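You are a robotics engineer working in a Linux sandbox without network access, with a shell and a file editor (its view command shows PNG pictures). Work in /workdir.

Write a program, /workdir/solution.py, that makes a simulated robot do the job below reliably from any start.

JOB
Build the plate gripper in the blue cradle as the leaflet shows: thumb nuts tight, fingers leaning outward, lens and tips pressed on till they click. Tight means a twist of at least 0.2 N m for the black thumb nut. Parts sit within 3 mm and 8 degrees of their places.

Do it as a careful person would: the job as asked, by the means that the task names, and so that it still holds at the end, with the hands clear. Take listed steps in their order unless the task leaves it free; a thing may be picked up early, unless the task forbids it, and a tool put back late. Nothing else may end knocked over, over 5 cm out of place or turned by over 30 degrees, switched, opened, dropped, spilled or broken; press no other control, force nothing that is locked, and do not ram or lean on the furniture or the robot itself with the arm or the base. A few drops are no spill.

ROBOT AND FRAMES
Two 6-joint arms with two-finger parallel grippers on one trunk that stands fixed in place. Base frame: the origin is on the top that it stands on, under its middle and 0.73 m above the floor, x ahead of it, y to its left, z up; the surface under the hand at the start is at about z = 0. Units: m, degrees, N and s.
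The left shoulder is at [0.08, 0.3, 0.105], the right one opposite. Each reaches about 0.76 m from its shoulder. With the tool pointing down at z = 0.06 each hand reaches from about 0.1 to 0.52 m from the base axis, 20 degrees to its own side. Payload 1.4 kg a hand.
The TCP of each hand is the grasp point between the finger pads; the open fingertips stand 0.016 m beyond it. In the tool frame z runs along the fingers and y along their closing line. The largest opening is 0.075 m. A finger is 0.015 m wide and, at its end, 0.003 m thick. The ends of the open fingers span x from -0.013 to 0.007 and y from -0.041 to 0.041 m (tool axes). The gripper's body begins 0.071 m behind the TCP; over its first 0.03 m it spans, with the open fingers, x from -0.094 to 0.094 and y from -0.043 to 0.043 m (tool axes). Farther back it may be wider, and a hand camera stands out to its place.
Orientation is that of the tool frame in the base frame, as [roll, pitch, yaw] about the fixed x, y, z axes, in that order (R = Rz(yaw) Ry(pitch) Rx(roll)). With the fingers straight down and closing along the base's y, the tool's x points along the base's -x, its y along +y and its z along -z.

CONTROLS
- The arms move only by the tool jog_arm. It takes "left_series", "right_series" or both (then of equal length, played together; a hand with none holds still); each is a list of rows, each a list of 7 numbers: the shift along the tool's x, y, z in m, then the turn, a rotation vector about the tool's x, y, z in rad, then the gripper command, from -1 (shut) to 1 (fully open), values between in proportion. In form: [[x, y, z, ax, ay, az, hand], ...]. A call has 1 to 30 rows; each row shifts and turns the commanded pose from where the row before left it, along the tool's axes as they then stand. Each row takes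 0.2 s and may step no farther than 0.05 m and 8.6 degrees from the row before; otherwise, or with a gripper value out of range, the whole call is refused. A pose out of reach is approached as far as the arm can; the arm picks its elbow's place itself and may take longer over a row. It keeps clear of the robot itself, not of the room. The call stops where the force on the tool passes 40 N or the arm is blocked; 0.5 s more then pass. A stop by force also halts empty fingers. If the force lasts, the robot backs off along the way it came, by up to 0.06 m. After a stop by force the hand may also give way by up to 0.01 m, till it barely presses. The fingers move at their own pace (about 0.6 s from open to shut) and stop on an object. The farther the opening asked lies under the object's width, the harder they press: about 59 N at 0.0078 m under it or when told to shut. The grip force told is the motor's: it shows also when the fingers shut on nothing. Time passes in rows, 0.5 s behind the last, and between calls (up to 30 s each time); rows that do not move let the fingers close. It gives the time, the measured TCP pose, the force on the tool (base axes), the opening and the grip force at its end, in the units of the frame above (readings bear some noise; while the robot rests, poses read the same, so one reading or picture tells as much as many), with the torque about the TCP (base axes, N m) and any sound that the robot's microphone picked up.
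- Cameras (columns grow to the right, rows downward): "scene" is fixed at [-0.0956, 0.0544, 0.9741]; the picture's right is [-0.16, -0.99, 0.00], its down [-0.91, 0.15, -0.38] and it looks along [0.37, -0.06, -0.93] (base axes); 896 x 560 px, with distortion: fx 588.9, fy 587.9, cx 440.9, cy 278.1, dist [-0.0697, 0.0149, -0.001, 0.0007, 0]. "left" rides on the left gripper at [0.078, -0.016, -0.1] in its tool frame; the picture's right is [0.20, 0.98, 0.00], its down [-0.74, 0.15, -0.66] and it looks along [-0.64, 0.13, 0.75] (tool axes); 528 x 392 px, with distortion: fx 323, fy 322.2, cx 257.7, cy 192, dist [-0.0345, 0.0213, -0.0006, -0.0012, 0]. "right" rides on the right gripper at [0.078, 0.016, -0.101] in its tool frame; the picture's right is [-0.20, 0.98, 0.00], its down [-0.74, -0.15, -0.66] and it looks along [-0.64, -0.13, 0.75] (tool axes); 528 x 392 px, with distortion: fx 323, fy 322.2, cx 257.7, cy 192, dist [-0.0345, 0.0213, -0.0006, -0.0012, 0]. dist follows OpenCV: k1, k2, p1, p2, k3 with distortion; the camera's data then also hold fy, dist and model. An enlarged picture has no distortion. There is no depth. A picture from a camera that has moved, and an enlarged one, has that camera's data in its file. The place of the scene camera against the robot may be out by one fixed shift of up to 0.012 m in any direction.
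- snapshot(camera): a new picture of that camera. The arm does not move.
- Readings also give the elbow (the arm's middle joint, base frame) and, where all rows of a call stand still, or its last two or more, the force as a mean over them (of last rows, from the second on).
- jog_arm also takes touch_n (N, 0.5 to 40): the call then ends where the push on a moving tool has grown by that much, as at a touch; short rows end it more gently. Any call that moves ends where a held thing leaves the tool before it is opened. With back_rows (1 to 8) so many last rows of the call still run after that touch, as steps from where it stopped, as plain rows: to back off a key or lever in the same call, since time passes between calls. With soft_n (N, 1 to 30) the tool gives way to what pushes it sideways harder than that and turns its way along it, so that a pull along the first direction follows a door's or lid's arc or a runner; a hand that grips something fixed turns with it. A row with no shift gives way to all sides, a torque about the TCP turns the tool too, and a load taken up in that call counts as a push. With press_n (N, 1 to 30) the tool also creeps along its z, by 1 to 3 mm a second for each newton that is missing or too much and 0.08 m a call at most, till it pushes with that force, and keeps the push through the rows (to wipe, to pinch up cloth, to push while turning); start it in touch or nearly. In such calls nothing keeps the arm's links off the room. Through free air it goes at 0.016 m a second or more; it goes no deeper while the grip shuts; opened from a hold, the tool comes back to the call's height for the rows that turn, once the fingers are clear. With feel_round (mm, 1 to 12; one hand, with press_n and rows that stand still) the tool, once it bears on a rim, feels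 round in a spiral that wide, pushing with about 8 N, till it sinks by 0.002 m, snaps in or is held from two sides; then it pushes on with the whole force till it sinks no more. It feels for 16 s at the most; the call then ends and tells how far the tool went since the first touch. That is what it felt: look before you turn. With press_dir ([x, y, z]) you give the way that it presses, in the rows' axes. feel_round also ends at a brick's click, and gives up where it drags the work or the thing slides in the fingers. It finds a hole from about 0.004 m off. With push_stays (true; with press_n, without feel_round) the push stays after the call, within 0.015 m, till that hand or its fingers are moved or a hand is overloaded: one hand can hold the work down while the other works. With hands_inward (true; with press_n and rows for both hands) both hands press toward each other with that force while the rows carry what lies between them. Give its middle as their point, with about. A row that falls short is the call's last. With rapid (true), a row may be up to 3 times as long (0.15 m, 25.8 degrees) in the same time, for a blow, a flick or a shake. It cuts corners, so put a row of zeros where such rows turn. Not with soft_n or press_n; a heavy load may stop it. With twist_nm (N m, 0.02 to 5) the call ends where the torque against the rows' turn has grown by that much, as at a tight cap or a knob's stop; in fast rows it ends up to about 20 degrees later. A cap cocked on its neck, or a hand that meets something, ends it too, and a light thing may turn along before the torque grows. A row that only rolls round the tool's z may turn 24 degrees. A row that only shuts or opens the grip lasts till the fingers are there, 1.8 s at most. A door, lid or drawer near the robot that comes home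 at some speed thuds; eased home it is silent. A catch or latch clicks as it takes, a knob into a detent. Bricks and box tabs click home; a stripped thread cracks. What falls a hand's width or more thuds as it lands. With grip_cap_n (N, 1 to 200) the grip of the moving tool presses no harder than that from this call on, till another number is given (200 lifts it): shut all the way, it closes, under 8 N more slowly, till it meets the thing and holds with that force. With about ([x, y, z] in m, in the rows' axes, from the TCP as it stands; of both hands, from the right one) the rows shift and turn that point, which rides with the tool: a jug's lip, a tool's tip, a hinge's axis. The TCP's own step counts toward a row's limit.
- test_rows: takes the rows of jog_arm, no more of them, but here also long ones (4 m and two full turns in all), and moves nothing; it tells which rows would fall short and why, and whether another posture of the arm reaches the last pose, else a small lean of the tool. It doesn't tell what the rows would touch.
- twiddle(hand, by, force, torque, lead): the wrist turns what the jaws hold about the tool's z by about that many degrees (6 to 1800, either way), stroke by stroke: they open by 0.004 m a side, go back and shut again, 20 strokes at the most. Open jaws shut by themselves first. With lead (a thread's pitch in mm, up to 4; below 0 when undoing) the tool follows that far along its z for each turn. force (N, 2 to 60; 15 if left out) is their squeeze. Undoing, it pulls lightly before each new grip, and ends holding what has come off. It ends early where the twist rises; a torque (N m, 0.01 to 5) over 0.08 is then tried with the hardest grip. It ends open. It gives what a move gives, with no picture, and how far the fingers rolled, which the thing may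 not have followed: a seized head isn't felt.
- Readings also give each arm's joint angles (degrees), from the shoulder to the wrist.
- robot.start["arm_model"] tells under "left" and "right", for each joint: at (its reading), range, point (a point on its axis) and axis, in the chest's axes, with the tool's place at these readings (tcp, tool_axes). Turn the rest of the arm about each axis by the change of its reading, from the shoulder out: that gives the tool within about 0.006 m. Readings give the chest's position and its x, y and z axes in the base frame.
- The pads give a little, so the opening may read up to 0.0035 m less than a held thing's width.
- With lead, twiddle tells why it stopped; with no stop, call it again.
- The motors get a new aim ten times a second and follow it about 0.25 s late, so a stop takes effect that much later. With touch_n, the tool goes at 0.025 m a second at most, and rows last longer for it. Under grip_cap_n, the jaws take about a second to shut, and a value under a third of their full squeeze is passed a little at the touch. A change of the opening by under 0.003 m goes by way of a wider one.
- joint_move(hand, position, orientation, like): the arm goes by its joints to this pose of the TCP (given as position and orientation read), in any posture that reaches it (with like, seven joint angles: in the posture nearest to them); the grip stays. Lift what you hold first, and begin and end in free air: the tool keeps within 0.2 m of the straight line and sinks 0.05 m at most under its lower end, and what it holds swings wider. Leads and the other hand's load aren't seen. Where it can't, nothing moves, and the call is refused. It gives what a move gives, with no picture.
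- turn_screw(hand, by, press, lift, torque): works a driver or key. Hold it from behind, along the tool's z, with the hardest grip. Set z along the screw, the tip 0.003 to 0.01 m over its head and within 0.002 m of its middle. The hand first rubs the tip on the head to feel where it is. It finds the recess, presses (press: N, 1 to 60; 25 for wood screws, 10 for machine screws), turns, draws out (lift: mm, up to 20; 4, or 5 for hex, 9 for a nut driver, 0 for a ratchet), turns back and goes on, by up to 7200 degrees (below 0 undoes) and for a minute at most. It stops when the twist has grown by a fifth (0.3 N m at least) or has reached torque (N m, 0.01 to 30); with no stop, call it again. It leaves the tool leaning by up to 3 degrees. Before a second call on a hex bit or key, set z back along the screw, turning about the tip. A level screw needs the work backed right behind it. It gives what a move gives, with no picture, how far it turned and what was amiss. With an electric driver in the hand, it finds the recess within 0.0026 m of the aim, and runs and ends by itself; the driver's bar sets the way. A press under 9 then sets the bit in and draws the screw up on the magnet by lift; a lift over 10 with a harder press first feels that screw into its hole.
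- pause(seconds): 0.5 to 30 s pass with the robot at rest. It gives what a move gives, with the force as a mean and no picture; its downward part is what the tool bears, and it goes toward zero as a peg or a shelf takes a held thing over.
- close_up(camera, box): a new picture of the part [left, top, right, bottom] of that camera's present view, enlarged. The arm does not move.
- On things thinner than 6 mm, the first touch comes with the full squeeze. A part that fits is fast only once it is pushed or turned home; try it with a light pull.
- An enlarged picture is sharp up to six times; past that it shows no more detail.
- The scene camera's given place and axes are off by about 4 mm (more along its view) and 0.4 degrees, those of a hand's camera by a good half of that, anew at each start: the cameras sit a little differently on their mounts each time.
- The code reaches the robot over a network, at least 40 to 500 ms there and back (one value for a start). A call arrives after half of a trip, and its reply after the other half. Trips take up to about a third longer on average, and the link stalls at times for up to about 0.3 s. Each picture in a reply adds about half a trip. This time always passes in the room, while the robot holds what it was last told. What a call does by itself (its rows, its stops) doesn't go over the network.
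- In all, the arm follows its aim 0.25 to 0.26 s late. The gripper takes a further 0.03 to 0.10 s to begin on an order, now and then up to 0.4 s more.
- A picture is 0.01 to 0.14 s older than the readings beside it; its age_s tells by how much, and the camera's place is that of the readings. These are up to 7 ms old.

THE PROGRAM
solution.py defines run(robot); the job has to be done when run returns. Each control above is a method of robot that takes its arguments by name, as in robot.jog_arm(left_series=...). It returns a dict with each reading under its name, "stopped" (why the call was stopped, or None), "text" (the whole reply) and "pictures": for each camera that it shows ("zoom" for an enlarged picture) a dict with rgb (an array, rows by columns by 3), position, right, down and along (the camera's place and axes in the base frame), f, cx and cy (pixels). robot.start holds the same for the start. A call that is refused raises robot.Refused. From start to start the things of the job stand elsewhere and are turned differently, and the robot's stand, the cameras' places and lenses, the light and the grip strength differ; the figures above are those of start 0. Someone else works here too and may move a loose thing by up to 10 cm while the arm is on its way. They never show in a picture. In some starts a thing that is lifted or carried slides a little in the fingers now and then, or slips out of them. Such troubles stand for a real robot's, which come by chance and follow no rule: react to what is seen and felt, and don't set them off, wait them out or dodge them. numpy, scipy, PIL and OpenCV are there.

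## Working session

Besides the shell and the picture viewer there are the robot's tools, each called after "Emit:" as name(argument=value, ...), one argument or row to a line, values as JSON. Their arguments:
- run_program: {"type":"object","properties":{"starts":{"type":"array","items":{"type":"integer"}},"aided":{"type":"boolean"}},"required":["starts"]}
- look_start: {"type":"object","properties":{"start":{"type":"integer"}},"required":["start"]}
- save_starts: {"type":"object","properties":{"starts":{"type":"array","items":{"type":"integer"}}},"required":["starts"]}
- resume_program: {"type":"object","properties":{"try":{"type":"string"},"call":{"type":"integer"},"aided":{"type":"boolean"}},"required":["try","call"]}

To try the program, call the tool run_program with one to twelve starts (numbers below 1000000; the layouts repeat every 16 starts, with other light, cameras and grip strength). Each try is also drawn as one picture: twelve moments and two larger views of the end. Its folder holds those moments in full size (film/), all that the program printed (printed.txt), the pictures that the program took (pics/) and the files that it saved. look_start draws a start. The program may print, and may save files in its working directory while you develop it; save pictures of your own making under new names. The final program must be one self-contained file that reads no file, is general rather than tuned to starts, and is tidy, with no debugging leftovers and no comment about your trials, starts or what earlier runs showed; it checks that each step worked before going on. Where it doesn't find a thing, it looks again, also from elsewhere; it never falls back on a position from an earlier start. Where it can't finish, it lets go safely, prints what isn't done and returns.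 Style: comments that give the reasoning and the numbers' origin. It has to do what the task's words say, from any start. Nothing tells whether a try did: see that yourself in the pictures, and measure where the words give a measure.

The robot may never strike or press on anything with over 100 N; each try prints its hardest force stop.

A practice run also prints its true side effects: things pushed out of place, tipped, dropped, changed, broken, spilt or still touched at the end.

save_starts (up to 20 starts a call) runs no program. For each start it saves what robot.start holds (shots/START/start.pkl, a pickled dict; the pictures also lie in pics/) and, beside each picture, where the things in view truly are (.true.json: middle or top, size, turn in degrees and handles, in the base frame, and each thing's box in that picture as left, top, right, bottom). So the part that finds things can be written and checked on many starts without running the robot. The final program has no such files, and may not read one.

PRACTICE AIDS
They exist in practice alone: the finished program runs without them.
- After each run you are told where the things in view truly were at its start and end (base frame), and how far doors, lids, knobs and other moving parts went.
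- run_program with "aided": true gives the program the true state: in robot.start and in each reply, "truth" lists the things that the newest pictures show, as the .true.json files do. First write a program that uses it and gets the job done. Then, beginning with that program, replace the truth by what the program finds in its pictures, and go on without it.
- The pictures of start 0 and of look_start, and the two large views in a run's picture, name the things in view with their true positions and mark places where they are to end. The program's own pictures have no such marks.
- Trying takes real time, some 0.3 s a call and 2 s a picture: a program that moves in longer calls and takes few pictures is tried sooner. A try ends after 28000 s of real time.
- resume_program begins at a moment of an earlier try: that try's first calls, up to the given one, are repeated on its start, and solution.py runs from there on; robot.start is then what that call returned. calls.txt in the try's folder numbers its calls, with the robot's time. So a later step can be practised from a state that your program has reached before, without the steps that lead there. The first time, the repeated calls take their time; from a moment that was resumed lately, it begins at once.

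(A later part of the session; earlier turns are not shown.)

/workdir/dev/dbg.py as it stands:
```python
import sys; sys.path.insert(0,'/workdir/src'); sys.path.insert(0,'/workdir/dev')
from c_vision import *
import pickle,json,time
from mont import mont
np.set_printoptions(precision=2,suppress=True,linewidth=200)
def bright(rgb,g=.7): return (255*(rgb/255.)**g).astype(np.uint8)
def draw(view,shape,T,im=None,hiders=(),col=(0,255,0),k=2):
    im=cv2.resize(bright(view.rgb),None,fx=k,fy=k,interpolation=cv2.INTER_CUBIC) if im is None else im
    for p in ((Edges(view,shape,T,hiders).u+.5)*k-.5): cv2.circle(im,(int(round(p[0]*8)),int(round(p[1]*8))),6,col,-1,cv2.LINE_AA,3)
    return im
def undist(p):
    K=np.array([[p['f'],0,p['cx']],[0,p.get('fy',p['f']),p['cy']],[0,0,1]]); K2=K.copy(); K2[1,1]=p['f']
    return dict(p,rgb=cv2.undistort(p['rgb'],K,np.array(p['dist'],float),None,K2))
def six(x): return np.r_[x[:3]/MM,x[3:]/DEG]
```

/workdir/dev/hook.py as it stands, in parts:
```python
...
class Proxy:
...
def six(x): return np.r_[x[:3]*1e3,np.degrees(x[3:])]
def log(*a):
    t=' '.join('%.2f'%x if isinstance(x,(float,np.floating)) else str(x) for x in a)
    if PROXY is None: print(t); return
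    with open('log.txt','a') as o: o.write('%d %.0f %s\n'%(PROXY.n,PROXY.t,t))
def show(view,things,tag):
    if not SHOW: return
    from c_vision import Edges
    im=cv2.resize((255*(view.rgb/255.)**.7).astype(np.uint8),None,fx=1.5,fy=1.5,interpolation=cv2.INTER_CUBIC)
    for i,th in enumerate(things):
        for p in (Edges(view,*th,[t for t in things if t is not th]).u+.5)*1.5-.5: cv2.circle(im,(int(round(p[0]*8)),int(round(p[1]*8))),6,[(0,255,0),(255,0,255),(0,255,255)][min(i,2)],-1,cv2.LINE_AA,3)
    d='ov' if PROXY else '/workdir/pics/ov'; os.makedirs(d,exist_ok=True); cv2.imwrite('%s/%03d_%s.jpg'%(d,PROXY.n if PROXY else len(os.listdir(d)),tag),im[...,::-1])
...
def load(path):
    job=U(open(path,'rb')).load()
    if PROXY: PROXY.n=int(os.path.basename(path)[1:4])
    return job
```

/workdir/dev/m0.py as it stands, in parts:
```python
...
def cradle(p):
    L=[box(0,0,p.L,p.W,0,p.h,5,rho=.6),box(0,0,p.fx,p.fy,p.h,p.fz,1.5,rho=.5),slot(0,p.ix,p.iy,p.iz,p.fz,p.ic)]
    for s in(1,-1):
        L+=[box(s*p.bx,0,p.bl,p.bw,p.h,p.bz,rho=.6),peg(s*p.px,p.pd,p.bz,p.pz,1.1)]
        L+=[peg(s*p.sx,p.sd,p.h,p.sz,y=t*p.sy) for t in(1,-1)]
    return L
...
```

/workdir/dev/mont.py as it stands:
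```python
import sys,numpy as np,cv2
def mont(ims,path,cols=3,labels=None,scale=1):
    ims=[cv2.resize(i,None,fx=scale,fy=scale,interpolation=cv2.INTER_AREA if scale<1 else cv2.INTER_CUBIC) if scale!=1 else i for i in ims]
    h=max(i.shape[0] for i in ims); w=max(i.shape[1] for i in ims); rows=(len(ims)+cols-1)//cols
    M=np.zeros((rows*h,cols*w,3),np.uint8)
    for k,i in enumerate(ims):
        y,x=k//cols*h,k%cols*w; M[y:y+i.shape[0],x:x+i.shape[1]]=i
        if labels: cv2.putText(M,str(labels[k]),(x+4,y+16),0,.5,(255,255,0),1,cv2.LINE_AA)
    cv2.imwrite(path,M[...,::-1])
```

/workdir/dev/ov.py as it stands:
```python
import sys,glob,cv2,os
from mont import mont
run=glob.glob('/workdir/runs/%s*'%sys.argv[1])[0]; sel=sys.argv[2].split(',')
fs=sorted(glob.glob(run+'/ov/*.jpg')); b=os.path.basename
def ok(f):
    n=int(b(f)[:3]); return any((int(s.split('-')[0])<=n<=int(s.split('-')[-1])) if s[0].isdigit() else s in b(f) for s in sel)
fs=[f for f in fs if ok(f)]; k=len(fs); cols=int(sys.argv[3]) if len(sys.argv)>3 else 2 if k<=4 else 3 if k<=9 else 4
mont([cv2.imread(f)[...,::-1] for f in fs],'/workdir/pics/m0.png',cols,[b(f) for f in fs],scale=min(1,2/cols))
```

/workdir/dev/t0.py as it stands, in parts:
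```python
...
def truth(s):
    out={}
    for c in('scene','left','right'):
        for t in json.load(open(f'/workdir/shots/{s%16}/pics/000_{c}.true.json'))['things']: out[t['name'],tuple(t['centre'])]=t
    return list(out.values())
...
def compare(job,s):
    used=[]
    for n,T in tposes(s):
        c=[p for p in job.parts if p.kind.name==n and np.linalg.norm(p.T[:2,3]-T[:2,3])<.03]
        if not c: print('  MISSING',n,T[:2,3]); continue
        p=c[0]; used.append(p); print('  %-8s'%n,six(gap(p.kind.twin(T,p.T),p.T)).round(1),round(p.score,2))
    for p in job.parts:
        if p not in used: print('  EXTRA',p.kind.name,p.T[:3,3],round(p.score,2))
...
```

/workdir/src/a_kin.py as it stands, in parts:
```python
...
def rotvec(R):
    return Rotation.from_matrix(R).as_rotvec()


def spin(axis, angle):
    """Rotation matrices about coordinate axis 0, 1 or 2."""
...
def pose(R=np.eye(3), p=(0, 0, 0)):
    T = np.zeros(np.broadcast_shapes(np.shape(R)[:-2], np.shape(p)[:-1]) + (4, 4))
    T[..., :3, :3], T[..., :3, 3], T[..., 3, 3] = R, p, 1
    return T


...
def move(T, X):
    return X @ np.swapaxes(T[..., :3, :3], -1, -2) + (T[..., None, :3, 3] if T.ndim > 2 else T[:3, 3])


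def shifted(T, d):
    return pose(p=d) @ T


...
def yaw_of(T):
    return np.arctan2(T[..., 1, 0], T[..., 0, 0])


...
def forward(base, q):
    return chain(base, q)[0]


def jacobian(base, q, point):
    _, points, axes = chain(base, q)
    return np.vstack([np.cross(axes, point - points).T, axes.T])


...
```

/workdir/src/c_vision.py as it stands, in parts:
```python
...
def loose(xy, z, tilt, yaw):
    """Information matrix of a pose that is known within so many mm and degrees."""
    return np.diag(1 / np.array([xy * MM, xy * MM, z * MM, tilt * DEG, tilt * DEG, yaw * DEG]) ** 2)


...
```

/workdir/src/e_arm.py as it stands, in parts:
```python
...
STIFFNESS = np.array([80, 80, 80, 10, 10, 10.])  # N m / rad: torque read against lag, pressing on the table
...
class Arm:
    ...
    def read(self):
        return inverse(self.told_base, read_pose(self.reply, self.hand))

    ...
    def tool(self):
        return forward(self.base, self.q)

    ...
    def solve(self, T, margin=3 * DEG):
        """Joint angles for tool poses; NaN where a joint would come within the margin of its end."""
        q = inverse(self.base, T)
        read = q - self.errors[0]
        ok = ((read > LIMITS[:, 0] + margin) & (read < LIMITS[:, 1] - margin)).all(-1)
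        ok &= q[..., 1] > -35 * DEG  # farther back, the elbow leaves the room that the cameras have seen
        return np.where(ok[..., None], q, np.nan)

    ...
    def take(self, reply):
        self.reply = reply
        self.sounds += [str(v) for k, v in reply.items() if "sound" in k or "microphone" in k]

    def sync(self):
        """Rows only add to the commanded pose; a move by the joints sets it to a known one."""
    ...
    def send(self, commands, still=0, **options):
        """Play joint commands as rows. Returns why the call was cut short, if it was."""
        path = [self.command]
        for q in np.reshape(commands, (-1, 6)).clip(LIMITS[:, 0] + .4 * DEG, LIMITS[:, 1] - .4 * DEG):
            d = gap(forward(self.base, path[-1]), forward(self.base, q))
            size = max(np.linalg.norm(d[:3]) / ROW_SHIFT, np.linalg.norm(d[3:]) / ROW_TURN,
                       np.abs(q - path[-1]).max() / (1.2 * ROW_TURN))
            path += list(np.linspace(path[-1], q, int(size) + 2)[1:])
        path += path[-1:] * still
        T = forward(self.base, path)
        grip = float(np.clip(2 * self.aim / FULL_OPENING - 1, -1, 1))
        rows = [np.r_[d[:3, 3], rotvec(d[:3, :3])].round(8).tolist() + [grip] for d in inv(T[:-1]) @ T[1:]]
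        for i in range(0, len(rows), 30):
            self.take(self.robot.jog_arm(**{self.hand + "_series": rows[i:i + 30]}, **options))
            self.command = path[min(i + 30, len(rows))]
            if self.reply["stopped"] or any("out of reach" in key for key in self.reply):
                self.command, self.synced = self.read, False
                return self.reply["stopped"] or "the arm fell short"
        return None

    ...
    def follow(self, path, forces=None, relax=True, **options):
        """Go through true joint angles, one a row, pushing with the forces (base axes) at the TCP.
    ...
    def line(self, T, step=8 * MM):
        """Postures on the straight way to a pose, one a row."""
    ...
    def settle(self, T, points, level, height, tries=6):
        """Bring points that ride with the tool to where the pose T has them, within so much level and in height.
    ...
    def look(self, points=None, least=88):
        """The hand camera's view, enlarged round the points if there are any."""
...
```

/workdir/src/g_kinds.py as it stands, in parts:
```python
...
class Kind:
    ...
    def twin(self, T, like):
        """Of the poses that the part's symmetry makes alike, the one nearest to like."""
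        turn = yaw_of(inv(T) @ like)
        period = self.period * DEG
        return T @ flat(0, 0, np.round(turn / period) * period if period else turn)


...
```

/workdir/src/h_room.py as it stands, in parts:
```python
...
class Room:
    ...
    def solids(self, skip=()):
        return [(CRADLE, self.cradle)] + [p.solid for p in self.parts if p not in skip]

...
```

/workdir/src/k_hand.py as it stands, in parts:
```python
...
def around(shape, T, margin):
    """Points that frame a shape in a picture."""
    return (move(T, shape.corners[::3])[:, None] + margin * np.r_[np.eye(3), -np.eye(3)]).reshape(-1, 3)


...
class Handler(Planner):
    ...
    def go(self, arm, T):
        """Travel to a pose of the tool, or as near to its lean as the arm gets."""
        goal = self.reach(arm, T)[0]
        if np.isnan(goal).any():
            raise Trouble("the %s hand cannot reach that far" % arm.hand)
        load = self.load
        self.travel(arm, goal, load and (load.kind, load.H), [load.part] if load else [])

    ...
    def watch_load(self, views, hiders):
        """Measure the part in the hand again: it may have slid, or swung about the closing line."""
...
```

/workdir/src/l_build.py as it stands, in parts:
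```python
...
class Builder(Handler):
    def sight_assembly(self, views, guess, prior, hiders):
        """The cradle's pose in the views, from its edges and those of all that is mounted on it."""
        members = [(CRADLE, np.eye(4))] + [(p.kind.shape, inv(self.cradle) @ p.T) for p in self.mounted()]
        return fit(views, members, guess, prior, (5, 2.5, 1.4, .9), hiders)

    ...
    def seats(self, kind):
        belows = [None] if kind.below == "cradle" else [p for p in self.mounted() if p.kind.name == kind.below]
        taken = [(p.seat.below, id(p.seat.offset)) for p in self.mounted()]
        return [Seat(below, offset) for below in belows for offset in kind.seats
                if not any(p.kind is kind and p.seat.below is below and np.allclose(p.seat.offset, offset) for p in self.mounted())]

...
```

```bash
cd /workdir; cat runs/014_start0/log.txt | head -48; cd dev; python ov.py 014 align; 
```

```text
63 0 plan motor right (0, 16, 0) True 0.81 42.00 35.00
67 157 locate motor [-1.3   2.65  2.04  0.66 -0.07  0.09] 0.71
75 175 at grasp [ 0.99  0.73  2.98  0.32 -0.17 -0.12] [ 0.7 -0.4  0.7]
76 177 gripped 27.60 28.00 59.20
77 177 in hand [ 2.92  0.05  0.2   0.36 -0.43 -0.88] 0.63
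81 187 load [-0.05 -0.03  0.07  0.15 -0.01  0.35] 0.58 0.63
81 187   assembly [ 0.17  1.57 -0.43  0.09  0.21 -0.07] 0.73
81 187   off [-4.98 -3.33  2.36 -0.15  0.77  0.24]
86 194 load [-0.09 -0.04  0.04  0.04  0.15 -0.08] 0.60 0.63
86 194   assembly [ 0.33  1.2  -0.45  0.13  0.21 -0.08] 0.79
86 194   off [-0.6   0.29 -0.83 -0.11  0.24  0.06]
87 199   lowered [-2.06 -0.32 13.66  0.1   0.03  0.18] [ 0.4 -1.7 13.2] []
88 204   pressed [ 0.86 -0.66  0.12  0.23  0.25 -0.17] [-2.  -0.5  3.2] []
89 206   wiggled [-1.82 -0.4  13.5   0.51  0.38  0.08] [-0.2  0.7  0.8] []
93 210 load [ 0.02  0.02 -0.01 -0.01 -0.03  0.08] 0.59 0.63
93 210   assembly [ 1.03 -0.18 -0.31  0.13  0.15 -0.27] 0.77
93 210   off [-3.56 -3.86  0.89 -0.52  0.79  0.03]
98 218 load [-0.02 -0.03  0.05  0.05 -0.   -0.12] 0.59 0.63
98 218   assembly [ 1.19 -0.26 -0.46  0.11  0.17 -0.25] 0.78
98 218   off [-0.13 -0.39 -0.31  0.04 -0.02 -0.09]
99 222   lowered [-1.39 -0.77 13.12  0.04 -0.09 -0.17] [ 1.4  0.6 13.8] []
100 227   pressed [ 0.51 -0.43  0.39  0.24  0.17 -0.23] [-3.1  0.1  3.1] []
101 229   wiggled [-0.73 -1.68 13.5   0.36  0.18 -0.52] [ 0.3  0.7 -0.1] []
104 231 load [-0.06 -0.18 -0.03 -0.52  0.14  0.13] 0.59 0.63
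104 231   assembly [ 0.23  1.2  -0.54  0.09  0.17 -0.02] 0.77
104 231   off [-0.43 -4.4  -1.8  -1.01  0.66 -0.32]
111 241 load [-0.02 -0.11  0.07 -0.04  0.02 -0.12] 0.59 0.63
111 241   assembly [ 0.26  1.08 -0.51  0.11  0.18 -0.03] 0.79
111 241   off [-0.9  -0.01 -1.29 -0.25  0.25  0.06]
118 252 load [ 0.01  0.01  0.02  0.   -0.03 -0.03] 0.59 0.63
118 252   assembly [ 0.67  0.7  -0.53  0.16  0.18 -0.1 ] 0.78
118 252   off [-0.97 -0.23 -1.36 -0.25  0.23 -0.06]
125 262 load [ 0.04  0.1  -0.05  0.02 -0.02  0.14] 0.60 0.63
125 262   assembly [ 0.93  0.45 -0.45  0.19  0.19 -0.11] 0.78
125 262   off [ 0.12 -1.14 -1.36 -0.03  0.18 -0.  ]
132 272 load [ 0.    0.01 -0.    0.02  0.    0.02] 0.60 0.63
132 272   assembly [ 0.99  0.44 -0.48  0.19  0.18 -0.14] 0.77
132 272   off [ 0.1  -1.16 -1.23 -0.01  0.19 -0.12]
139 286   lowered [-1.01 -0.76 13.32  0.1  -0.1  -0.1 ] [ 0.7  0.7 13.4] []
140 292   pressed [ 0.52 -0.03  0.1  -0.16  0.16 -0.18] [-2.5  0.5  4.1] []
141 293   wiggled [-1.52 -0.57 13.05  0.03  0.19 -0.08] [0.6 0.  0.9] []
142 295 Traceback (most recent call last):
  File "solution.py", line 12, in run
    job.build()
    ~~~~~~~~~^^
  File "/workdir/src/l_build.py", line 139, in build
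    self.mount(kind, seat)
    ~~~~~~~~~~^^^^^^^^^^^^
```

View /workdir/pics/m0.png

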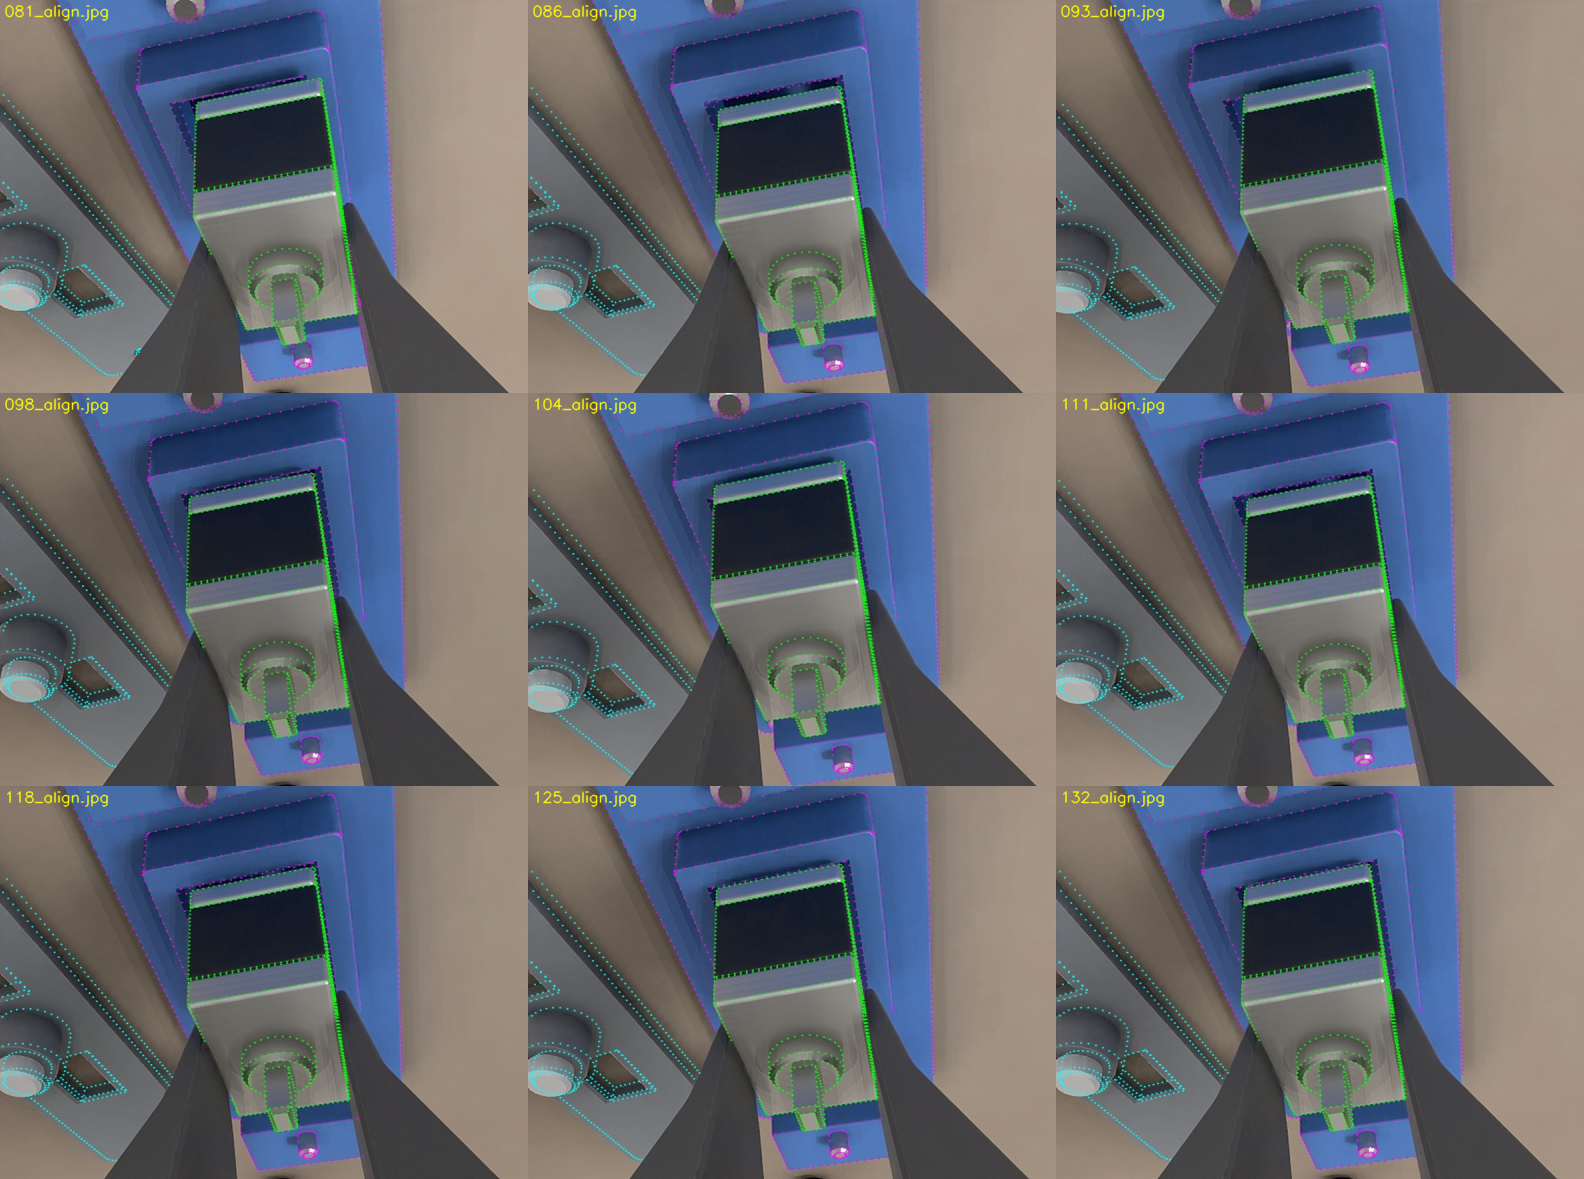

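```bash
cd /workdir; python - <<'E'
s=open('src/e_arm.py').read()
s=s.replace('''            self.command = path[min(i + 30, len(rows))]
''','''            self.command = path[min(i + 30, len(rows))]
            hook.moved(self, path[i:i + 31])  # build: skip
''')
open('src/e_arm.py','w').write(s)
s=open('dev/hook.py').read()
s+='''def moved(arm,path):
    if PROXY is None: return
    with open('moves.pkl','ab') as f: pickle.dump(dict(n=PROXY.n,t=PROXY.t,h=arm.hand,path=np.array(path),read=arm.read,q=arm.q,force=arm.force,torque=arm.reply[arm.hand+'_ft_torque'],stopped=arm.reply['stopped'],width=arm.width),f)
def moves(path):
    out=[]
    with open(path,'rb') as f:
        while True:
            try: out.append(pickle.load(f))
            except EOFError: return out
'''
open('dev/hook.py','w').write(s)
E
cat > solution.py <<'E'
import sys; sys.path[:0]=['/workdir/src','/workdir/dev']
from l_build import *
import hook,time,traceback
def run(robot):
    r=hook.Proxy(robot); job=hook.load('/workdir/runs/012_start0/s063_survey.pkl')
    a=job.arms[1]; print(np.linalg.solve(a.lag_info,a.lag_sum[...,None])[...,0].T/DEG)
    T=pose(spin(2,1.57)@spin(1,-16*DEG)@DOWN,[.27,-.12,.11]); job.go(a,T)
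    c0=a.command.copy()
    # staircase on all joints together: 0.15 deg steps up and down
    for d in list(np.arange(1,15))+list(np.arange(14,-15,-1))+list(np.arange(-14,8)):
        a.send([c0+d*.15*DEG],1)
    # slow and fast ramps
    for size,rows in ((3,1),(3,4),(3,12),(8,2),(8,10),(1.5,1),(1.5,6)):
        for s in (-1,1,-1,1):
            a.send(np.linspace(a.command,c0+s*size*DEG*np.array([.5,.5,.5,1,1,1]),rows+1)[1:],0); a.send([],1)
    # dither
    w=np.array([.5,.9,.9,.7,.7,.6])*DEG
    for amp,hold,n in ((2,1,8),(3,1,12),(1.5,2,8),(2,1,16)):
        for k in range(4):
            c=c0+(k%2-.5)*1*DEG
            a.send([c+w*amp*(-1)**j*(1-j/n) for j in range(n+1) for _ in range(hold)],1)
E
```

```text
(no output)
```

Emit:
resume_program(
  try="012_start0",
  call=63,
)

```text
start 0: the program ran to its end; ended at 391 s after 138 calls; force stops 0; side effects: none; picture: runs/015_start0/film.png
truly, at the start (base frame, m): drive motor middle [0.193, 0.126, 0.025], turned -164.0 degrees; gripper housing middle [0.323, 0.263, 0.02], turned -22.0 degrees; crank disc middle [0.406, 0.086, 0.008], turned 112.0 degrees; gripper cover middle [0.38, -0.088, 0.014], turned -82.0 degrees; jaw slider middle [0.472, -0.058, 0.017], turned -112.0 degrees; gripper finger middle [0.384, -0.281, 0.032], turned 104.0 degrees; jaw slider middle [0.386, -0.221, 0.017], turned -98.0 degrees; gripper finger middle [0.219, -0.21, 0.032], turned 161.0 degrees; lamp lens middle [0.18, -0.316, 0.009], turned 111.0 degrees; black thumb nut middle [0.322, 0.062, 0.008], turned -141.0 degrees; finger tip middle [0.359, -0.383, 0.009], turned -60.0 degrees; black thumb nut middle [0.441, -0.275, 0.008], turned 70.0 degrees; finger tip middle [0.505, -0.144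, 0.009], turned -67.0 degrees; leaflet middle [0.634, -0.12, 0.133], turned -90.0 degrees
truly, at the end (base frame, m): drive motor middle [0.193, 0.126, 0.025], turned -164.0 degrees; gripper housing middle [0.323, 0.263, 0.02], turned -22.0 degrees; crank disc middle [0.406, 0.086, 0.008], turned 112.0 degrees; gripper cover middle [0.38, -0.088, 0.014], turned -82.0 degrees; jaw slider middle [0.472, -0.058, 0.017], turned -112.0 degrees; gripper finger middle [0.219, -0.21, 0.032], turned 161.0 degrees; lamp lens middle [0.18, -0.316, 0.009], turned 111.0 degrees; black thumb nut middle [0.322, 0.062, 0.008], turned -141.0 degrees; leaflet middle [0.634, -0.12, 0.133], turned -90.0 degrees
[[ 0.49  0.43  0.83  0.42  0.91  0.28]
 [ 0.    0.04 -0.24 -0.24 -2.19  0.  ]
 [-0.2  -0.11  0.02  0.03  0.06 -0.1 ]]
```

```bash
cd /workdir/dev; cat > plot.py <<'E'
import numpy as np,cv2
COL=[(0,0,0),(220,0,0),(0,140,0),(0,0,230),(200,120,0),(160,0,160)]
def plot(series,title='',w=520,h=330,line=True):
    im=np.full((h,w,3),255,np.uint8); P=np.concatenate([np.c_[x,y] for x,y in series]); lo,hi=P.min(0),P.max(0); hi=np.maximum(hi,lo+1e-9)
    f=lambda p:(np.array([45,h-22])+(p-lo)/(hi-lo)*[w-55,-(h-40)]).round().astype(int)
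    for ax in (0,1):
        st=10**np.floor(np.log10((hi-lo)[ax]/3)); st*=1 if (hi-lo)[ax]/st<10 else 2 if (hi-lo)[ax]/st<18 else 5
        for v in np.arange(np.ceil(lo[ax]/st),hi[ax]/st+1e-9)*st:
            a=lo.copy();b=hi.copy();a[ax]=b[ax]=v; cv2.line(im,tuple(f(a)),tuple(f(b)),(225,225,225)); cv2.putText(im,'%g'%round(v,6),tuple(f(a)+([-10,15] if ax==0 else [-42,4])),0,.38,(0,0,0),1,cv2.LINE_AA)
    for k,(x,y) in enumerate(series):
        U=f(np.c_[x,y])
        if line: cv2.polylines(im,[U.astype(np.int32)],False,COL[k%6],1,cv2.LINE_AA)
        for u in U: cv2.circle(im,tuple(u),2,COL[k%6],-1)
    cv2.putText(im,title,(50,13),0,.45,(0,0,0),1,cv2.LINE_AA); return im
E
cat > d0.py <<'E'
from dbg import *; from plot import plot; import hook
M=hook.moves('../runs/015_start0/moves.pkl'); i0=[i for i,m in enumerate(M) if len(m['path'])==3][0]; c0=M[i0]['path'][0]
S=M[i0:i0+65]; C=np.array([m['path'][-1]-c0 for m in S])/DEG; Q=np.array([m['read']-c0 for m in S])/DEG;  T=np.array([m['q']-M[i0]['q'] for m in S])/DEG
mont([plot([(C[:,j],Q[:,j]),(C[:,j],T[:,j])],'joint %d read/true vs command'%(j+1)) for j in range(6)],'../pics/m0.png',3)
R=M[i0+65:]
for a,b in zip(R[:56:2],R[1:56:2]): print(len(a['path'])-1,((a['path'][-1]-a['path'][0])/DEG)[3].round(1),(a['path'][-1]-a['read'])/DEG,(b['path'][-1]-b['read'])/DEG)
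for a in R[56:]: print(len(a['path'])-1,(a['path'][-1]-a['read'])/DEG)
E
python d0.py
```

```text
2 -4.1 [-0.32 -1.28 -0.66 -1.43 -1.17 -0.8 ] [-0.34 -1.2  -0.5  -1.03 -0.68 -0.28]
2 6.0 [0.53 0.87 0.7  1.23 1.28 1.55] [0.52 0.73 0.66 0.41 0.55 0.79]
2 -6.0 [-0.63 -1.14 -1.14 -1.22 -1.41 -1.27] [-0.58 -1.06 -0.95 -0.54 -0.67 -0.46]
2 6.0 [0.18 0.63 0.8  1.54 1.21 1.07] [0.14 0.61 0.69 0.74 0.55 0.29]
4 -6.0 [-0.45 -0.82 -1.14 -0.98 -1.24 -0.83] [-0.43 -0.84 -1.1  -0.66 -0.76 -0.5 ]
4 6.0 [0.22 1.18 0.73 0.87 0.9  0.71] [0.12 1.11 0.8  0.34 0.36 0.33]
4 -6.0 [-0.38 -1.13 -0.89 -0.99 -1.18 -0.84] [-0.29 -1.07 -0.85 -0.83 -0.79 -0.13]
4 6.0 [0.06 0.62 1.38 0.59 0.95 0.58] [ 0.03  0.62  1.3   0.1   0.48 -0.02]
12 -6.0 [-0.69 -0.97 -1.04 -0.93 -1.   -0.67] [-0.46 -1.05 -0.98 -0.88 -0.67 -0.44]
12 6.0 [0.35 0.98 0.81 0.49 0.65 0.78] [0.26 0.81 0.81 0.33 0.48 0.41]
12 -6.0 [-0.48 -0.79 -1.17 -0.89 -0.8  -0.86] [-0.48 -0.8  -1.07 -0.89 -0.76 -0.7 ]
12 6.0 [0.38 0.66 0.86 0.63 0.78 0.73] [0.33 0.65 0.83 0.58 0.63 0.48]
4 -11.0 [-0.48 -1.01 -1.01 -0.83 -1.08 -1.17] [-0.48 -0.99 -1.02 -0.27 -0.86 -0.7 ]
6 16.0 [0.49 0.45 1.02 1.07 1.34 1.42] [0.43 0.45 0.95 0.45 0.69 0.64]
6 -16.0 [-0.68 -0.8  -0.53 -1.72 -1.71 -1.41] [-0.72 -0.8  -0.44 -1.25 -1.1  -0.72]
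6 16.0 [0.23 0.71 1.36 0.42 1.29 1.25] [ 0.11  0.78  1.23 -0.12  0.62  0.2 ]
10 -16.0 [-0.44 -0.72 -1.1  -1.4  -1.18 -0.71] [-0.39 -0.68 -1.02 -1.12 -0.76 -0.32]
10 16.0 [0.53 1.   0.54 0.76 1.26 1.03] [0.36 0.95 0.56 0.27 0.63 0.56]
10 -16.0 [-0.28 -0.92 -0.71 -1.5  -1.14 -0.88] [-0.31 -0.75 -0.73 -0.82 -0.84 -0.63]
10 16.0 [0.42 0.43 1.41 0.54 1.21 0.91] [0.38 0.42 1.23 0.36 0.73 0.4 ]
4 -9.5 [-0.55 -0.76 -1.02 -1.3  -1.48 -1.17] [-0.55 -0.7  -0.96 -0.93 -0.92 -0.53]
1 3.0 [0.71 0.79 0.52 1.07 1.11 1.28] [0.63 0.74 0.45 0.72 0.8  0.66]
1 -3.0 [-0.59 -0.65 -1.04 -1.14 -1.3  -1.13] [-0.55 -0.5  -1.04 -0.71 -1.03 -0.7 ]
1 3.0 [0.55 1.02 0.47 0.68 0.83 0.74] [0.37 0.75 0.45 0.09 0.57 0.38]
6 -3.0 [-0.19 -0.68 -1.08 -0.99 -0.7  -0.23] [-0.26 -0.54 -1.04 -0.62 -0.61 -0.2 ]
6 3.0 [0.33 0.93 0.43 0.77 0.61 0.71] [0.27 0.9  0.42 0.64 0.37 0.57]
6 -3.0 [-0.59 -0.58 -1.03 -0.71 -0.97 -0.72] [-0.57 -0.59 -1.   -0.62 -0.95 -0.63]
6 3.0 [0.44 0.87 0.4  0.99 0.9  0.62] [0.4  0.8  0.43 0.85 0.8  0.51]
12 [-0.34 -0.17 -0.09  0.02 -0.38 -0.25]
13 [-0.14 -0.02  0.35 -0.48  0.1  -0.14]
12 [ 0.05  0.22 -0.01 -0.27 -0.41 -0.1 ]
13 [-0.02 -0.03  0.02 -0.25  0.04  0.08]
21 [ 0.    0.19 -0.42 -0.02 -0.01 -0.09]
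22 [ 0.11 -0.14 -0.21  0.02 -0.04  0.11]
21 [-0.27  0.14 -0.11 -0.   -0.07 -0.31]
22 [ 0.05 -0.41  0.14  0.14 -0.04 -0.17]
20 [-0.04 -0.05 -0.03 -0.04 -0.12  0.03]
20 [-0.36 -0.05 -0.1   0.05  0.09 -0.37]
20 [-0.11 -0.05 -0.21  0.19 -0.13 -0.14]
20 [-0.27 -0.29 -0.36  0.3   0.06 -0.44]
23 [-0.24 -0.18 -0.09 -0.09 -0.28 -0.41]
24 [-0.21 -0.18 -0.09  0.18  0.05 -0.03]
23 [-0.38 -0.04 -0.34  0.26 -0.33 -0.5 ]
24 [ 0.08 -0.28 -0.3   0.26  0.1  -0.  ]
```

View /workdir/pics/m0.png

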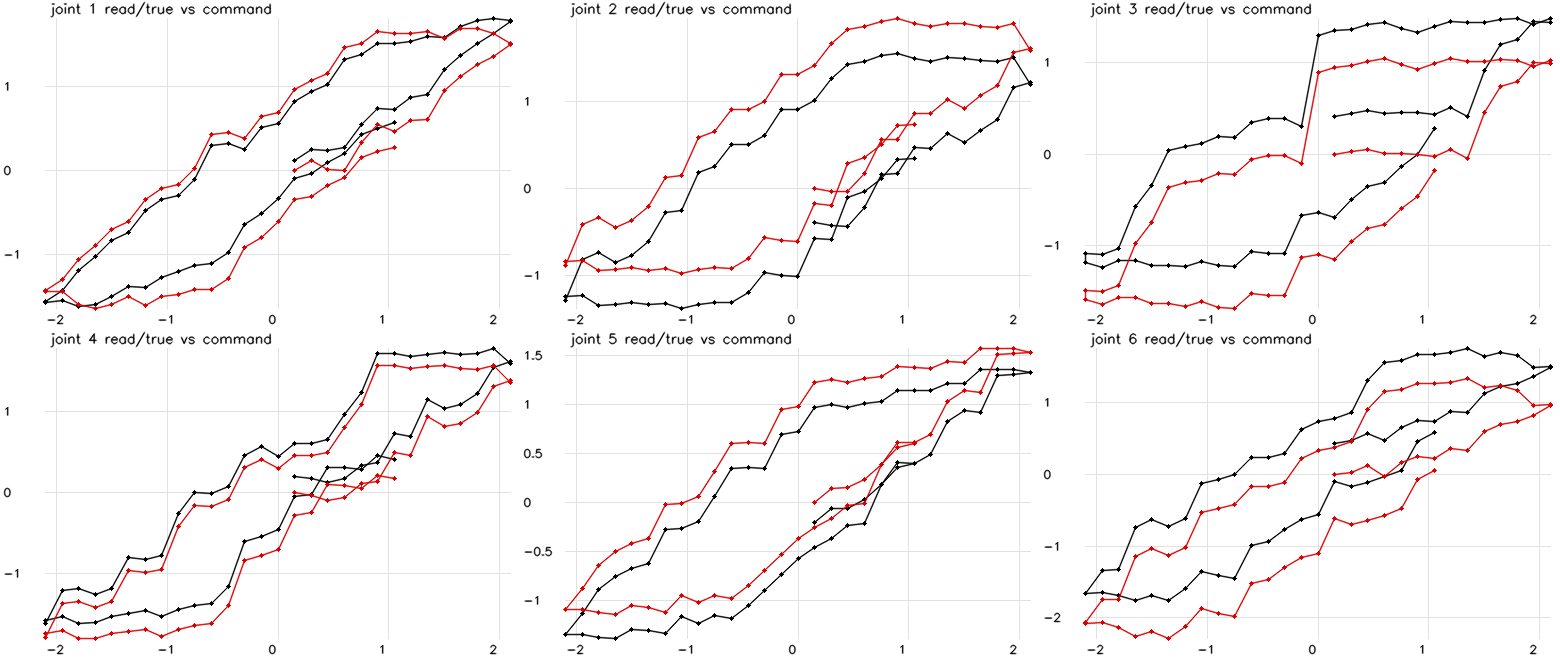

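```bash
cd /workdir/dev; cat > d1.py <<'E'
from dbg import *; from plot import plot; import hook
from e_arm import *
M=hook.moves('../runs/015_start0/moves.pkl')[3:]; b=BASES['right']
L=np.array([m['path'][-1]-m['read'] for m in M])/DEG
W=np.array([-jacobian(b,m['read'],forward(b,m['read'])[:3,3]).T@np.r_[m['force'],m['torque']]/STIFFNESS for m in M])/DEG
for j in range(6):
    p=np.polyfit(L[:,j],W[:,j],1); print(j,p,np.std(W[:,j]-np.polyval(p,L[:,j])))
E
python d1.py; ls ../runs/014_start0; cd ..; cat > solution.py <<'E'
import sys; sys.path[:0]=['/workdir/src','/workdir/dev']
from l_build import *
import hook,time,traceback
def run(robot):
    r=hook.Proxy(robot); job=hook.load('/workdir/runs/014_start0/s086_aligned.pkl')
    L=job.load; a=L.arm; target=L.kind.twin(job.cradle@L.kind.seats[0],L.T); target=shifted(target,np.array([.33,1.2,-.45])*MM)
    for off in ((0,0),(2,0),(0,2),(-2,-1.5),(0,0)):
        goal=shifted(target,np.array([*off,16.5])*MM)@inv(L.H)
        a.follow(a.line(shifted(a.tool,(goal[2,3]-a.tool[2,3])*EZ),3*MM)); a.sync()
        a.settle(goal,move(L.H,L.kind.ends),.7*MM,1.5*MM); log('start',six(gap(target,L.T)))
        d=(forward(a.told_base,a.command)[:3,:3].T@forward(a.told_base,a.read)[:3,:3]@a.tool[:3,:3].T@-EZ)
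        rep=r.jog_arm(right_series=[[0,0,0,0,0,0,-1]]*3,press_n=10,feel_round=4,press_dir=d.tolist()); a.take(rep); a.command=a.read
        log('end',six(gap(target,L.T)),a.force); log(rep['text'].split('chest axes')[1][60:])
E
```

```text
0 [0.22 0.01] 0.09763477660849076
1 [ 0.23 -0.02] 0.09877429587266319
2 [ 0.22 -0.01] 0.17306082940197787
3 [ 0.33 -0.08] 0.7902496736524094
4 [-0.5  -0.04] 0.4975583670444279
5 [ 0.33 -0.01] 0.200640704132676
calls.txt
film
film.png
log.txt
ov
pics
printed.txt
replies.txt
s086_aligned.pkl
s098_aligned.pkl
s138_aligned.pkl
solution.py
```

Emit:
resume_program(
  try="014_start0",
  call=86,
)

```text
start 0: the program ran to its end; ended at 338 s after 44 calls; force stops 0; side effects: grip motor is still touched; picture: runs/016_start0/film.png
truly, at the start (base frame, m): drive motor middle [0.193, 0.126, 0.025], turned -164.0 degrees; gripper housing middle [0.323, 0.263, 0.02], turned -22.0 degrees; crank disc middle [0.406, 0.086, 0.008], turned 112.0 degrees; gripper cover middle [0.38, -0.088, 0.014], turned -82.0 degrees; jaw slider middle [0.472, -0.058, 0.017], turned -112.0 degrees; gripper finger middle [0.384, -0.281, 0.032], turned 104.0 degrees; jaw slider middle [0.386, -0.221, 0.017], turned -98.0 degrees; gripper finger middle [0.219, -0.21, 0.032], turned 161.0 degrees; lamp lens middle [0.18, -0.316, 0.009], turned 111.0 degrees; black thumb nut middle [0.322, 0.062, 0.008], turned -141.0 degrees; finger tip middle [0.359, -0.383, 0.009], turned -60.0 degrees; black thumb nut middle [0.441, -0.275, 0.008], turned 70.0 degrees; finger tip middle [0.505, -0.144, 0.009], turned -67.0 degrees; leaflet middle [0.634, -0.12, 0.133], turned -90.0 degrees
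truly, at the end (base frame, m): drive motor middle [0.295, -0.124, 0.046], turned -90.0 degrees; gripper housing middle [0.323, 0.263, 0.02], turned -22.0 degrees; crank disc middle [0.406, 0.086, 0.008], turned 112.0 degrees; gripper cover middle [0.38, -0.088, 0.014], turned -82.0 degrees; jaw slider middle [0.472, -0.058, 0.017], turned -112.0 degrees; gripper finger middle [0.219, -0.21, 0.032], turned 161.0 degrees; lamp lens middle [0.18, -0.316, 0.009], turned 111.0 degrees; black thumb nut middle [0.322, 0.062, 0.008], turned -141.0 degrees; leaflet middle [0.634, -0.12, 0.133], turned -90.0 degrees
```

```bash
cd /workdir; cut -c1-400 runs/016_start0/log.txt
```

```text
94 206 start [-0.64 -1.65 14.97 -0.31  0.35 -0.23]
95 224 end [ 2.2  -1.01 13.86  2.3  -1.62 -0.01] [-0.51  0.03  7.27]
95 224 
103 236 start [ 2.68  0.05 17.56 -0.13 -0.15 -0.18]
104 254 end [ 4.56  0.06 13.8   1.81 -0.07 -0.28] [-1.25 -0.95  7.36]
104 254 
111 265 start [ 0.62  2.04 15.57 -0.07 -0.06 -0.1 ]
112 275 STOPPED stopped in row 3 (right hand): it sank and bears again, or is held from two sides; the commanded pose is now the measured one
112 275 end [ 1.16  4.02  1.36 -0.58 -0.09 -0.63] [ 0.17 -0.23  6.42]
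112 275 d in row 3 (right hand): it sank and bears again, or is held from two sides; the commanded pose is now the measured one
120 290 start [ 0.61 -0.48 13.27 -0.11 -0.12  0.01]
121 307 end [ 1.   -0.01 13.09  2.09 -0.75  0.24] [-0.13  0.3   7.32]
121 307 
129 320 start [ 0.19 -1.74 16.18 -0.02  0.15 -0.27]
130 338 end [ 1.38 -0.46 12.98  1.74 -1.21 -0.13] [-0.15  0.29  7.37]
130 338 
```

```bash
cd /workdir/dev; cat > d2.py <<'E'
from t0 import *
from l_build import *
job=hook.load('../runs/014_start0/s086_aligned.pkl'); L=job.load; a=L.arm
print(job.cradle[:3,3]/MM,yaw_of(job.cradle)/DEG,'motor on table',L.part.T[:3,3]/MM,'held',L.T[:3,3]/MM,'H',L.H[:3,3]/MM,rotvec(L.H[:3,:3])/DEG)
print(a.errors[:3]/DEG,six(a.errors[3]),a.errors[4]/MM)
compare(job,0)
print([t for t in truth(0) if t['name']=='drive motor'])
import glob
fs=sorted(glob.glob('../runs/014_start0/pics/*zoom.png')); print([f[-12:] for f in fs])
E
python d2.py; python ov.py 014 67-86
```

```text
[ 294.97 -120.03    0.  ] 90.03923679835859 motor on table [191.16 126.97   0.95] held [ 294.73 -118.54   23.23] H [ 6.52 -0.76 37.11] [   0.73 -164.46    0.05]
[[ 0.27 -0.73 -0.09 -4.87  0.68 -0.26]
 [ 0.23  0.    0.03  0.04  0.03  0.07]
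 [ 0.    0.47 -0.1  -0.78 -2.25  0.  ]] [-1.28 -0.84  0.94  0.06 -0.1   0.16] [-20.62   1.55  -1.86   0.     0.     0.  ]
  motor    [-1.8  1.   0.9  0.   0.  -0.1] 0.72
  housing  [-1.5 -0.  -0.4  0.4  0.3 -0. ] 0.67
  disc     [ 0.  -0.9 -1.   0.1  0.1  0.2] 0.55
  cover    [-2.5 -0.2 -0.8  0.1  0.2 -0.4] 0.68
  slider   [ 2.3 -0.8 -0.7  0.2 -0.  -0.6] 0.65
  finger   [-1.6 -0.1  0.1 -0.3 -0.3 -0.2] 0.54
  slider   [-1.4 -0.5  0.4  0.2  0.   0.6] 0.61
  finger   [ 1.3 -1.  -1.1 -0.2 -1.  -0.2] 0.56
  MISSING lens [ 0.18 -0.32]
  nut      [-3.   0.2  0.5 -0.2 -0.2 -0. ] 0.65
  tip      [ 3.  -0.4 -0.6  0.1  0.3 -0. ] 0.57
  nut      [-0.2 -0.1 -0.   0.2 -0.1  0. ] 0.48
  tip      [ 0.6  0.4 -0.2 -0.1  0.2  0. ] 0.52
[{'name': 'drive motor', 'centre': [0.193, 0.126, 0.025], 'size': [0.044, 0.028, 0.05], 'yaw': -164.0, 'tilt': 0, 'foot_top_z': [0.0, 0.05]}]
['087_zoom.png', '088_zoom.png', '100_zoom.png', '104_zoom.png', '105_zoom.png', '111_zoom.png', '118_zoom.png', '119_zoom.png', '125_zoom.png', '131_zoom.png', '132_zoom.png', '139_zoom.png', '147_zoom.png', '155_zoom.png', '163_zoom.png']
```

View /workdir/pics/m0.png

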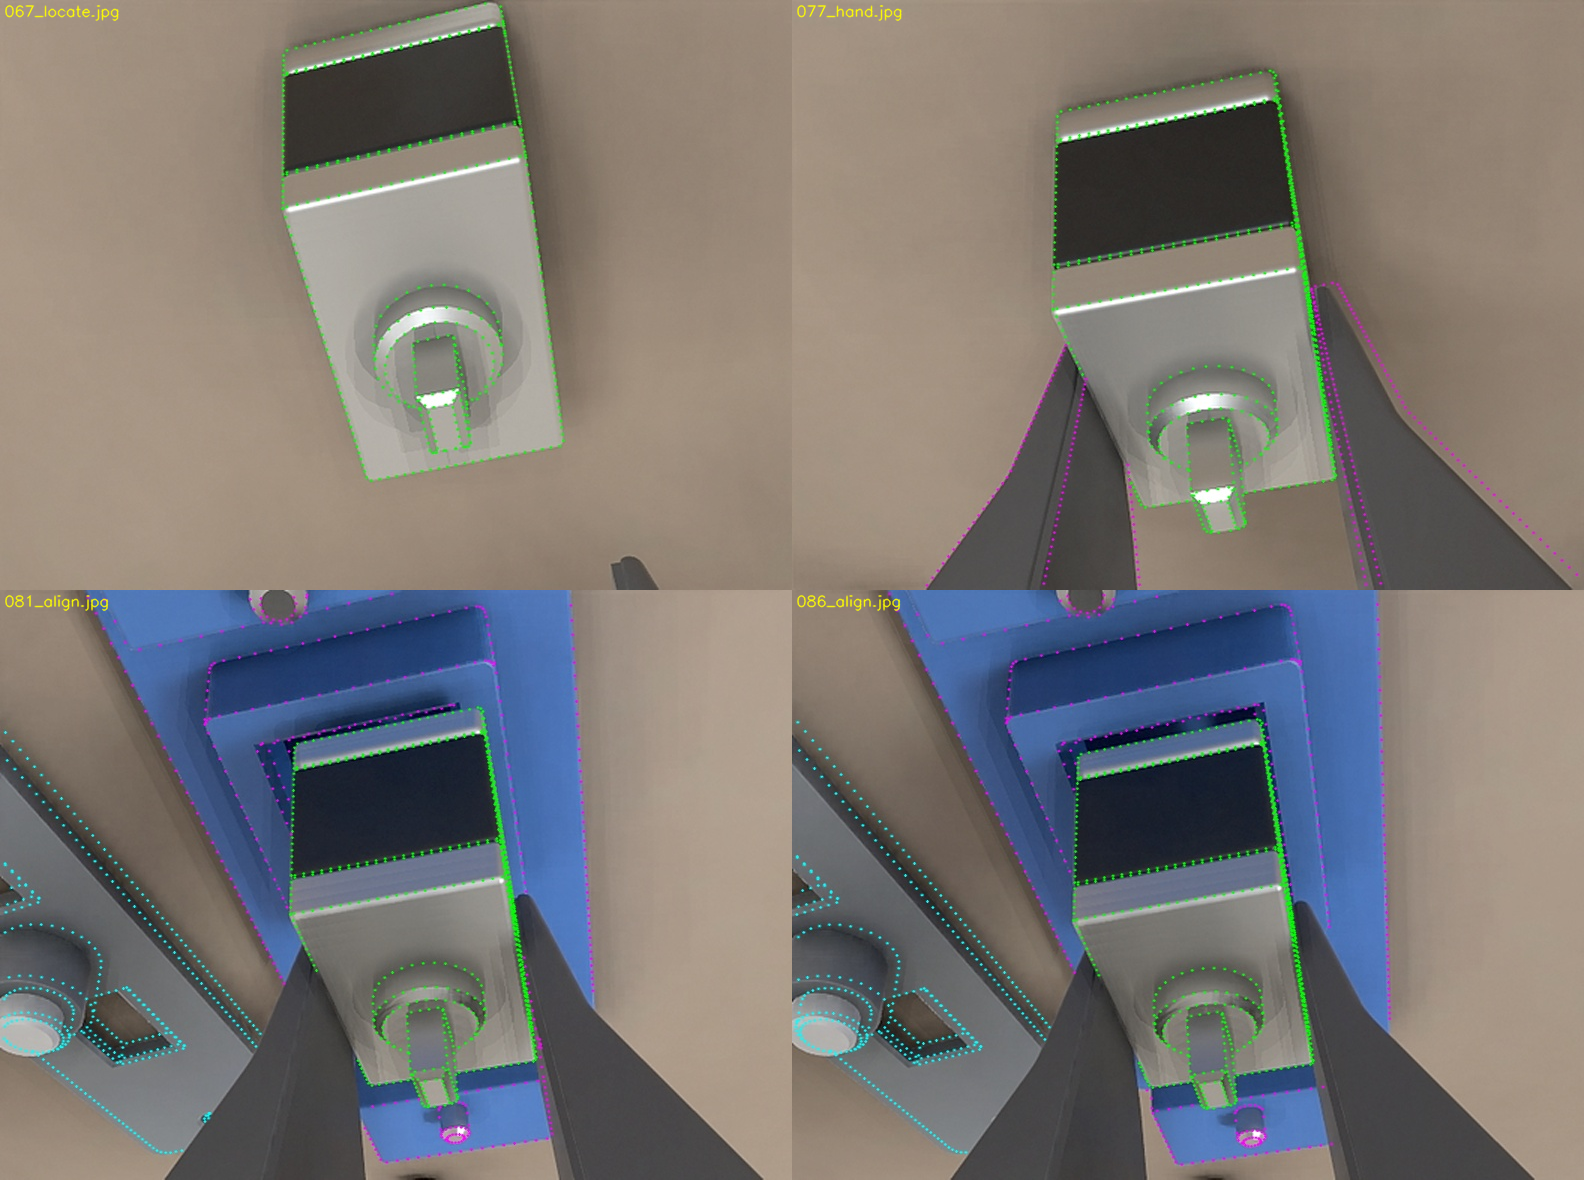

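```bash
cd /workdir; cat > solution.py <<'E'
import sys; sys.path[:0]=['/workdir/src','/workdir/dev']
from l_build import *
import hook,time,traceback
def run(robot):
    r=hook.Proxy(robot); job=hook.load('/workdir/runs/014_start0/s086_aligned.pkl')
    L=job.load; a=L.arm; target=L.kind.twin(job.cradle@L.kind.seats[0],L.T); target=shifted(target,np.array([.33,1.2,-.45])*MM); T0=target
    def see(tag):
        v=a.look(np.r_[around(L.kind.shape,L.T,.006),around(L.kind.shape,T0,.006)]); L.score=.6
        try: job.watch_load([v],job.solids([L.part])[:1])
        except Trouble as t: log(t)
        held=[(L.kind.shape,v.tool@L.H)]; C,sc,_=job.sight_assembly([v],job.cradle,loose(2,2,.5,.5),held); t=L.kind.twin(C@L.kind.seats[0],L.T)
        log(tag,'seen',six(gap(t,held[0][1])),'model',six(gap(T0,L.T)),a.force,a.width); show(v,held+[(CRADLE,C)],tag); return t
    for off in ((0,0),(0,0),(2,0),(0,2),(-2,-1.5)):
        goal=shifted(target,np.array([*off,17.5])*MM)@inv(L.H)
        a.follow(a.line(shifted(a.tool,(goal[2,3]-a.tool[2,3])*EZ),3*MM)); a.sync()
        a.settle(goal,move(L.H,L.kind.ends),.7*MM,1.5*MM); see('start')
        d=(forward(a.told_base,a.command)[:3,:3].T@forward(a.told_base,a.read)[:3,:3]@a.tool[:3,:3].T@-EZ)
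        rep=r.jog_arm(right_series=[[0,0,0,0,0,0,-1]]*3,press_n=10,feel_round=4,press_dir=d.tolist()); a.take(rep); a.command=a.read
        see('end'); log(rep['text'][-300:])
E
```

```text
(no output)
```

Emit:
resume_program(
  try="014_start0",
  call=86,
)

```text
start 0: the program ran to its end; ended at 357 s after 55 calls; force stops 0; side effects: grip motor is still touched; picture: runs/017_start0/film.png
truly, at the start (base frame, m): drive motor middle [0.193, 0.126, 0.025], turned -164.0 degrees; gripper housing middle [0.323, 0.263, 0.02], turned -22.0 degrees; crank disc middle [0.406, 0.086, 0.008], turned 112.0 degrees; gripper cover middle [0.38, -0.088, 0.014], turned -82.0 degrees; jaw slider middle [0.472, -0.058, 0.017], turned -112.0 degrees; gripper finger middle [0.384, -0.281, 0.032], turned 104.0 degrees; jaw slider middle [0.386, -0.221, 0.017], turned -98.0 degrees; gripper finger middle [0.219, -0.21, 0.032], turned 161.0 degrees; lamp lens middle [0.18, -0.316, 0.009], turned 111.0 degrees; black thumb nut middle [0.322, 0.062, 0.008], turned -141.0 degrees; finger tip middle [0.359, -0.383, 0.009], turned -60.0 degrees; black thumb nut middle [0.441, -0.275, 0.008], turned 70.0 degrees; finger tip middle [0.505, -0.144, 0.009], turned -67.0 degrees; leaflet middle [0.634, -0.12, 0.133], turned -90.0 degrees
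truly, at the end (base frame, m): drive motor middle [0.292, -0.123, 0.047], turned -89.0 degrees; gripper housing middle [0.323, 0.263, 0.02], turned -22.0 degrees; crank disc middle [0.406, 0.086, 0.008], turned 112.0 degrees; gripper cover middle [0.38, -0.088, 0.014], turned -82.0 degrees; jaw slider middle [0.472, -0.058, 0.017], turned -112.0 degrees; gripper finger middle [0.219, -0.21, 0.032], turned 161.0 degrees; lamp lens middle [0.18, -0.316, 0.009], turned 111.0 degrees; black thumb nut middle [0.322, 0.062, 0.008], turned -141.0 degrees; leaflet middle [0.634, -0.12, 0.133], turned -90.0 degrees
```

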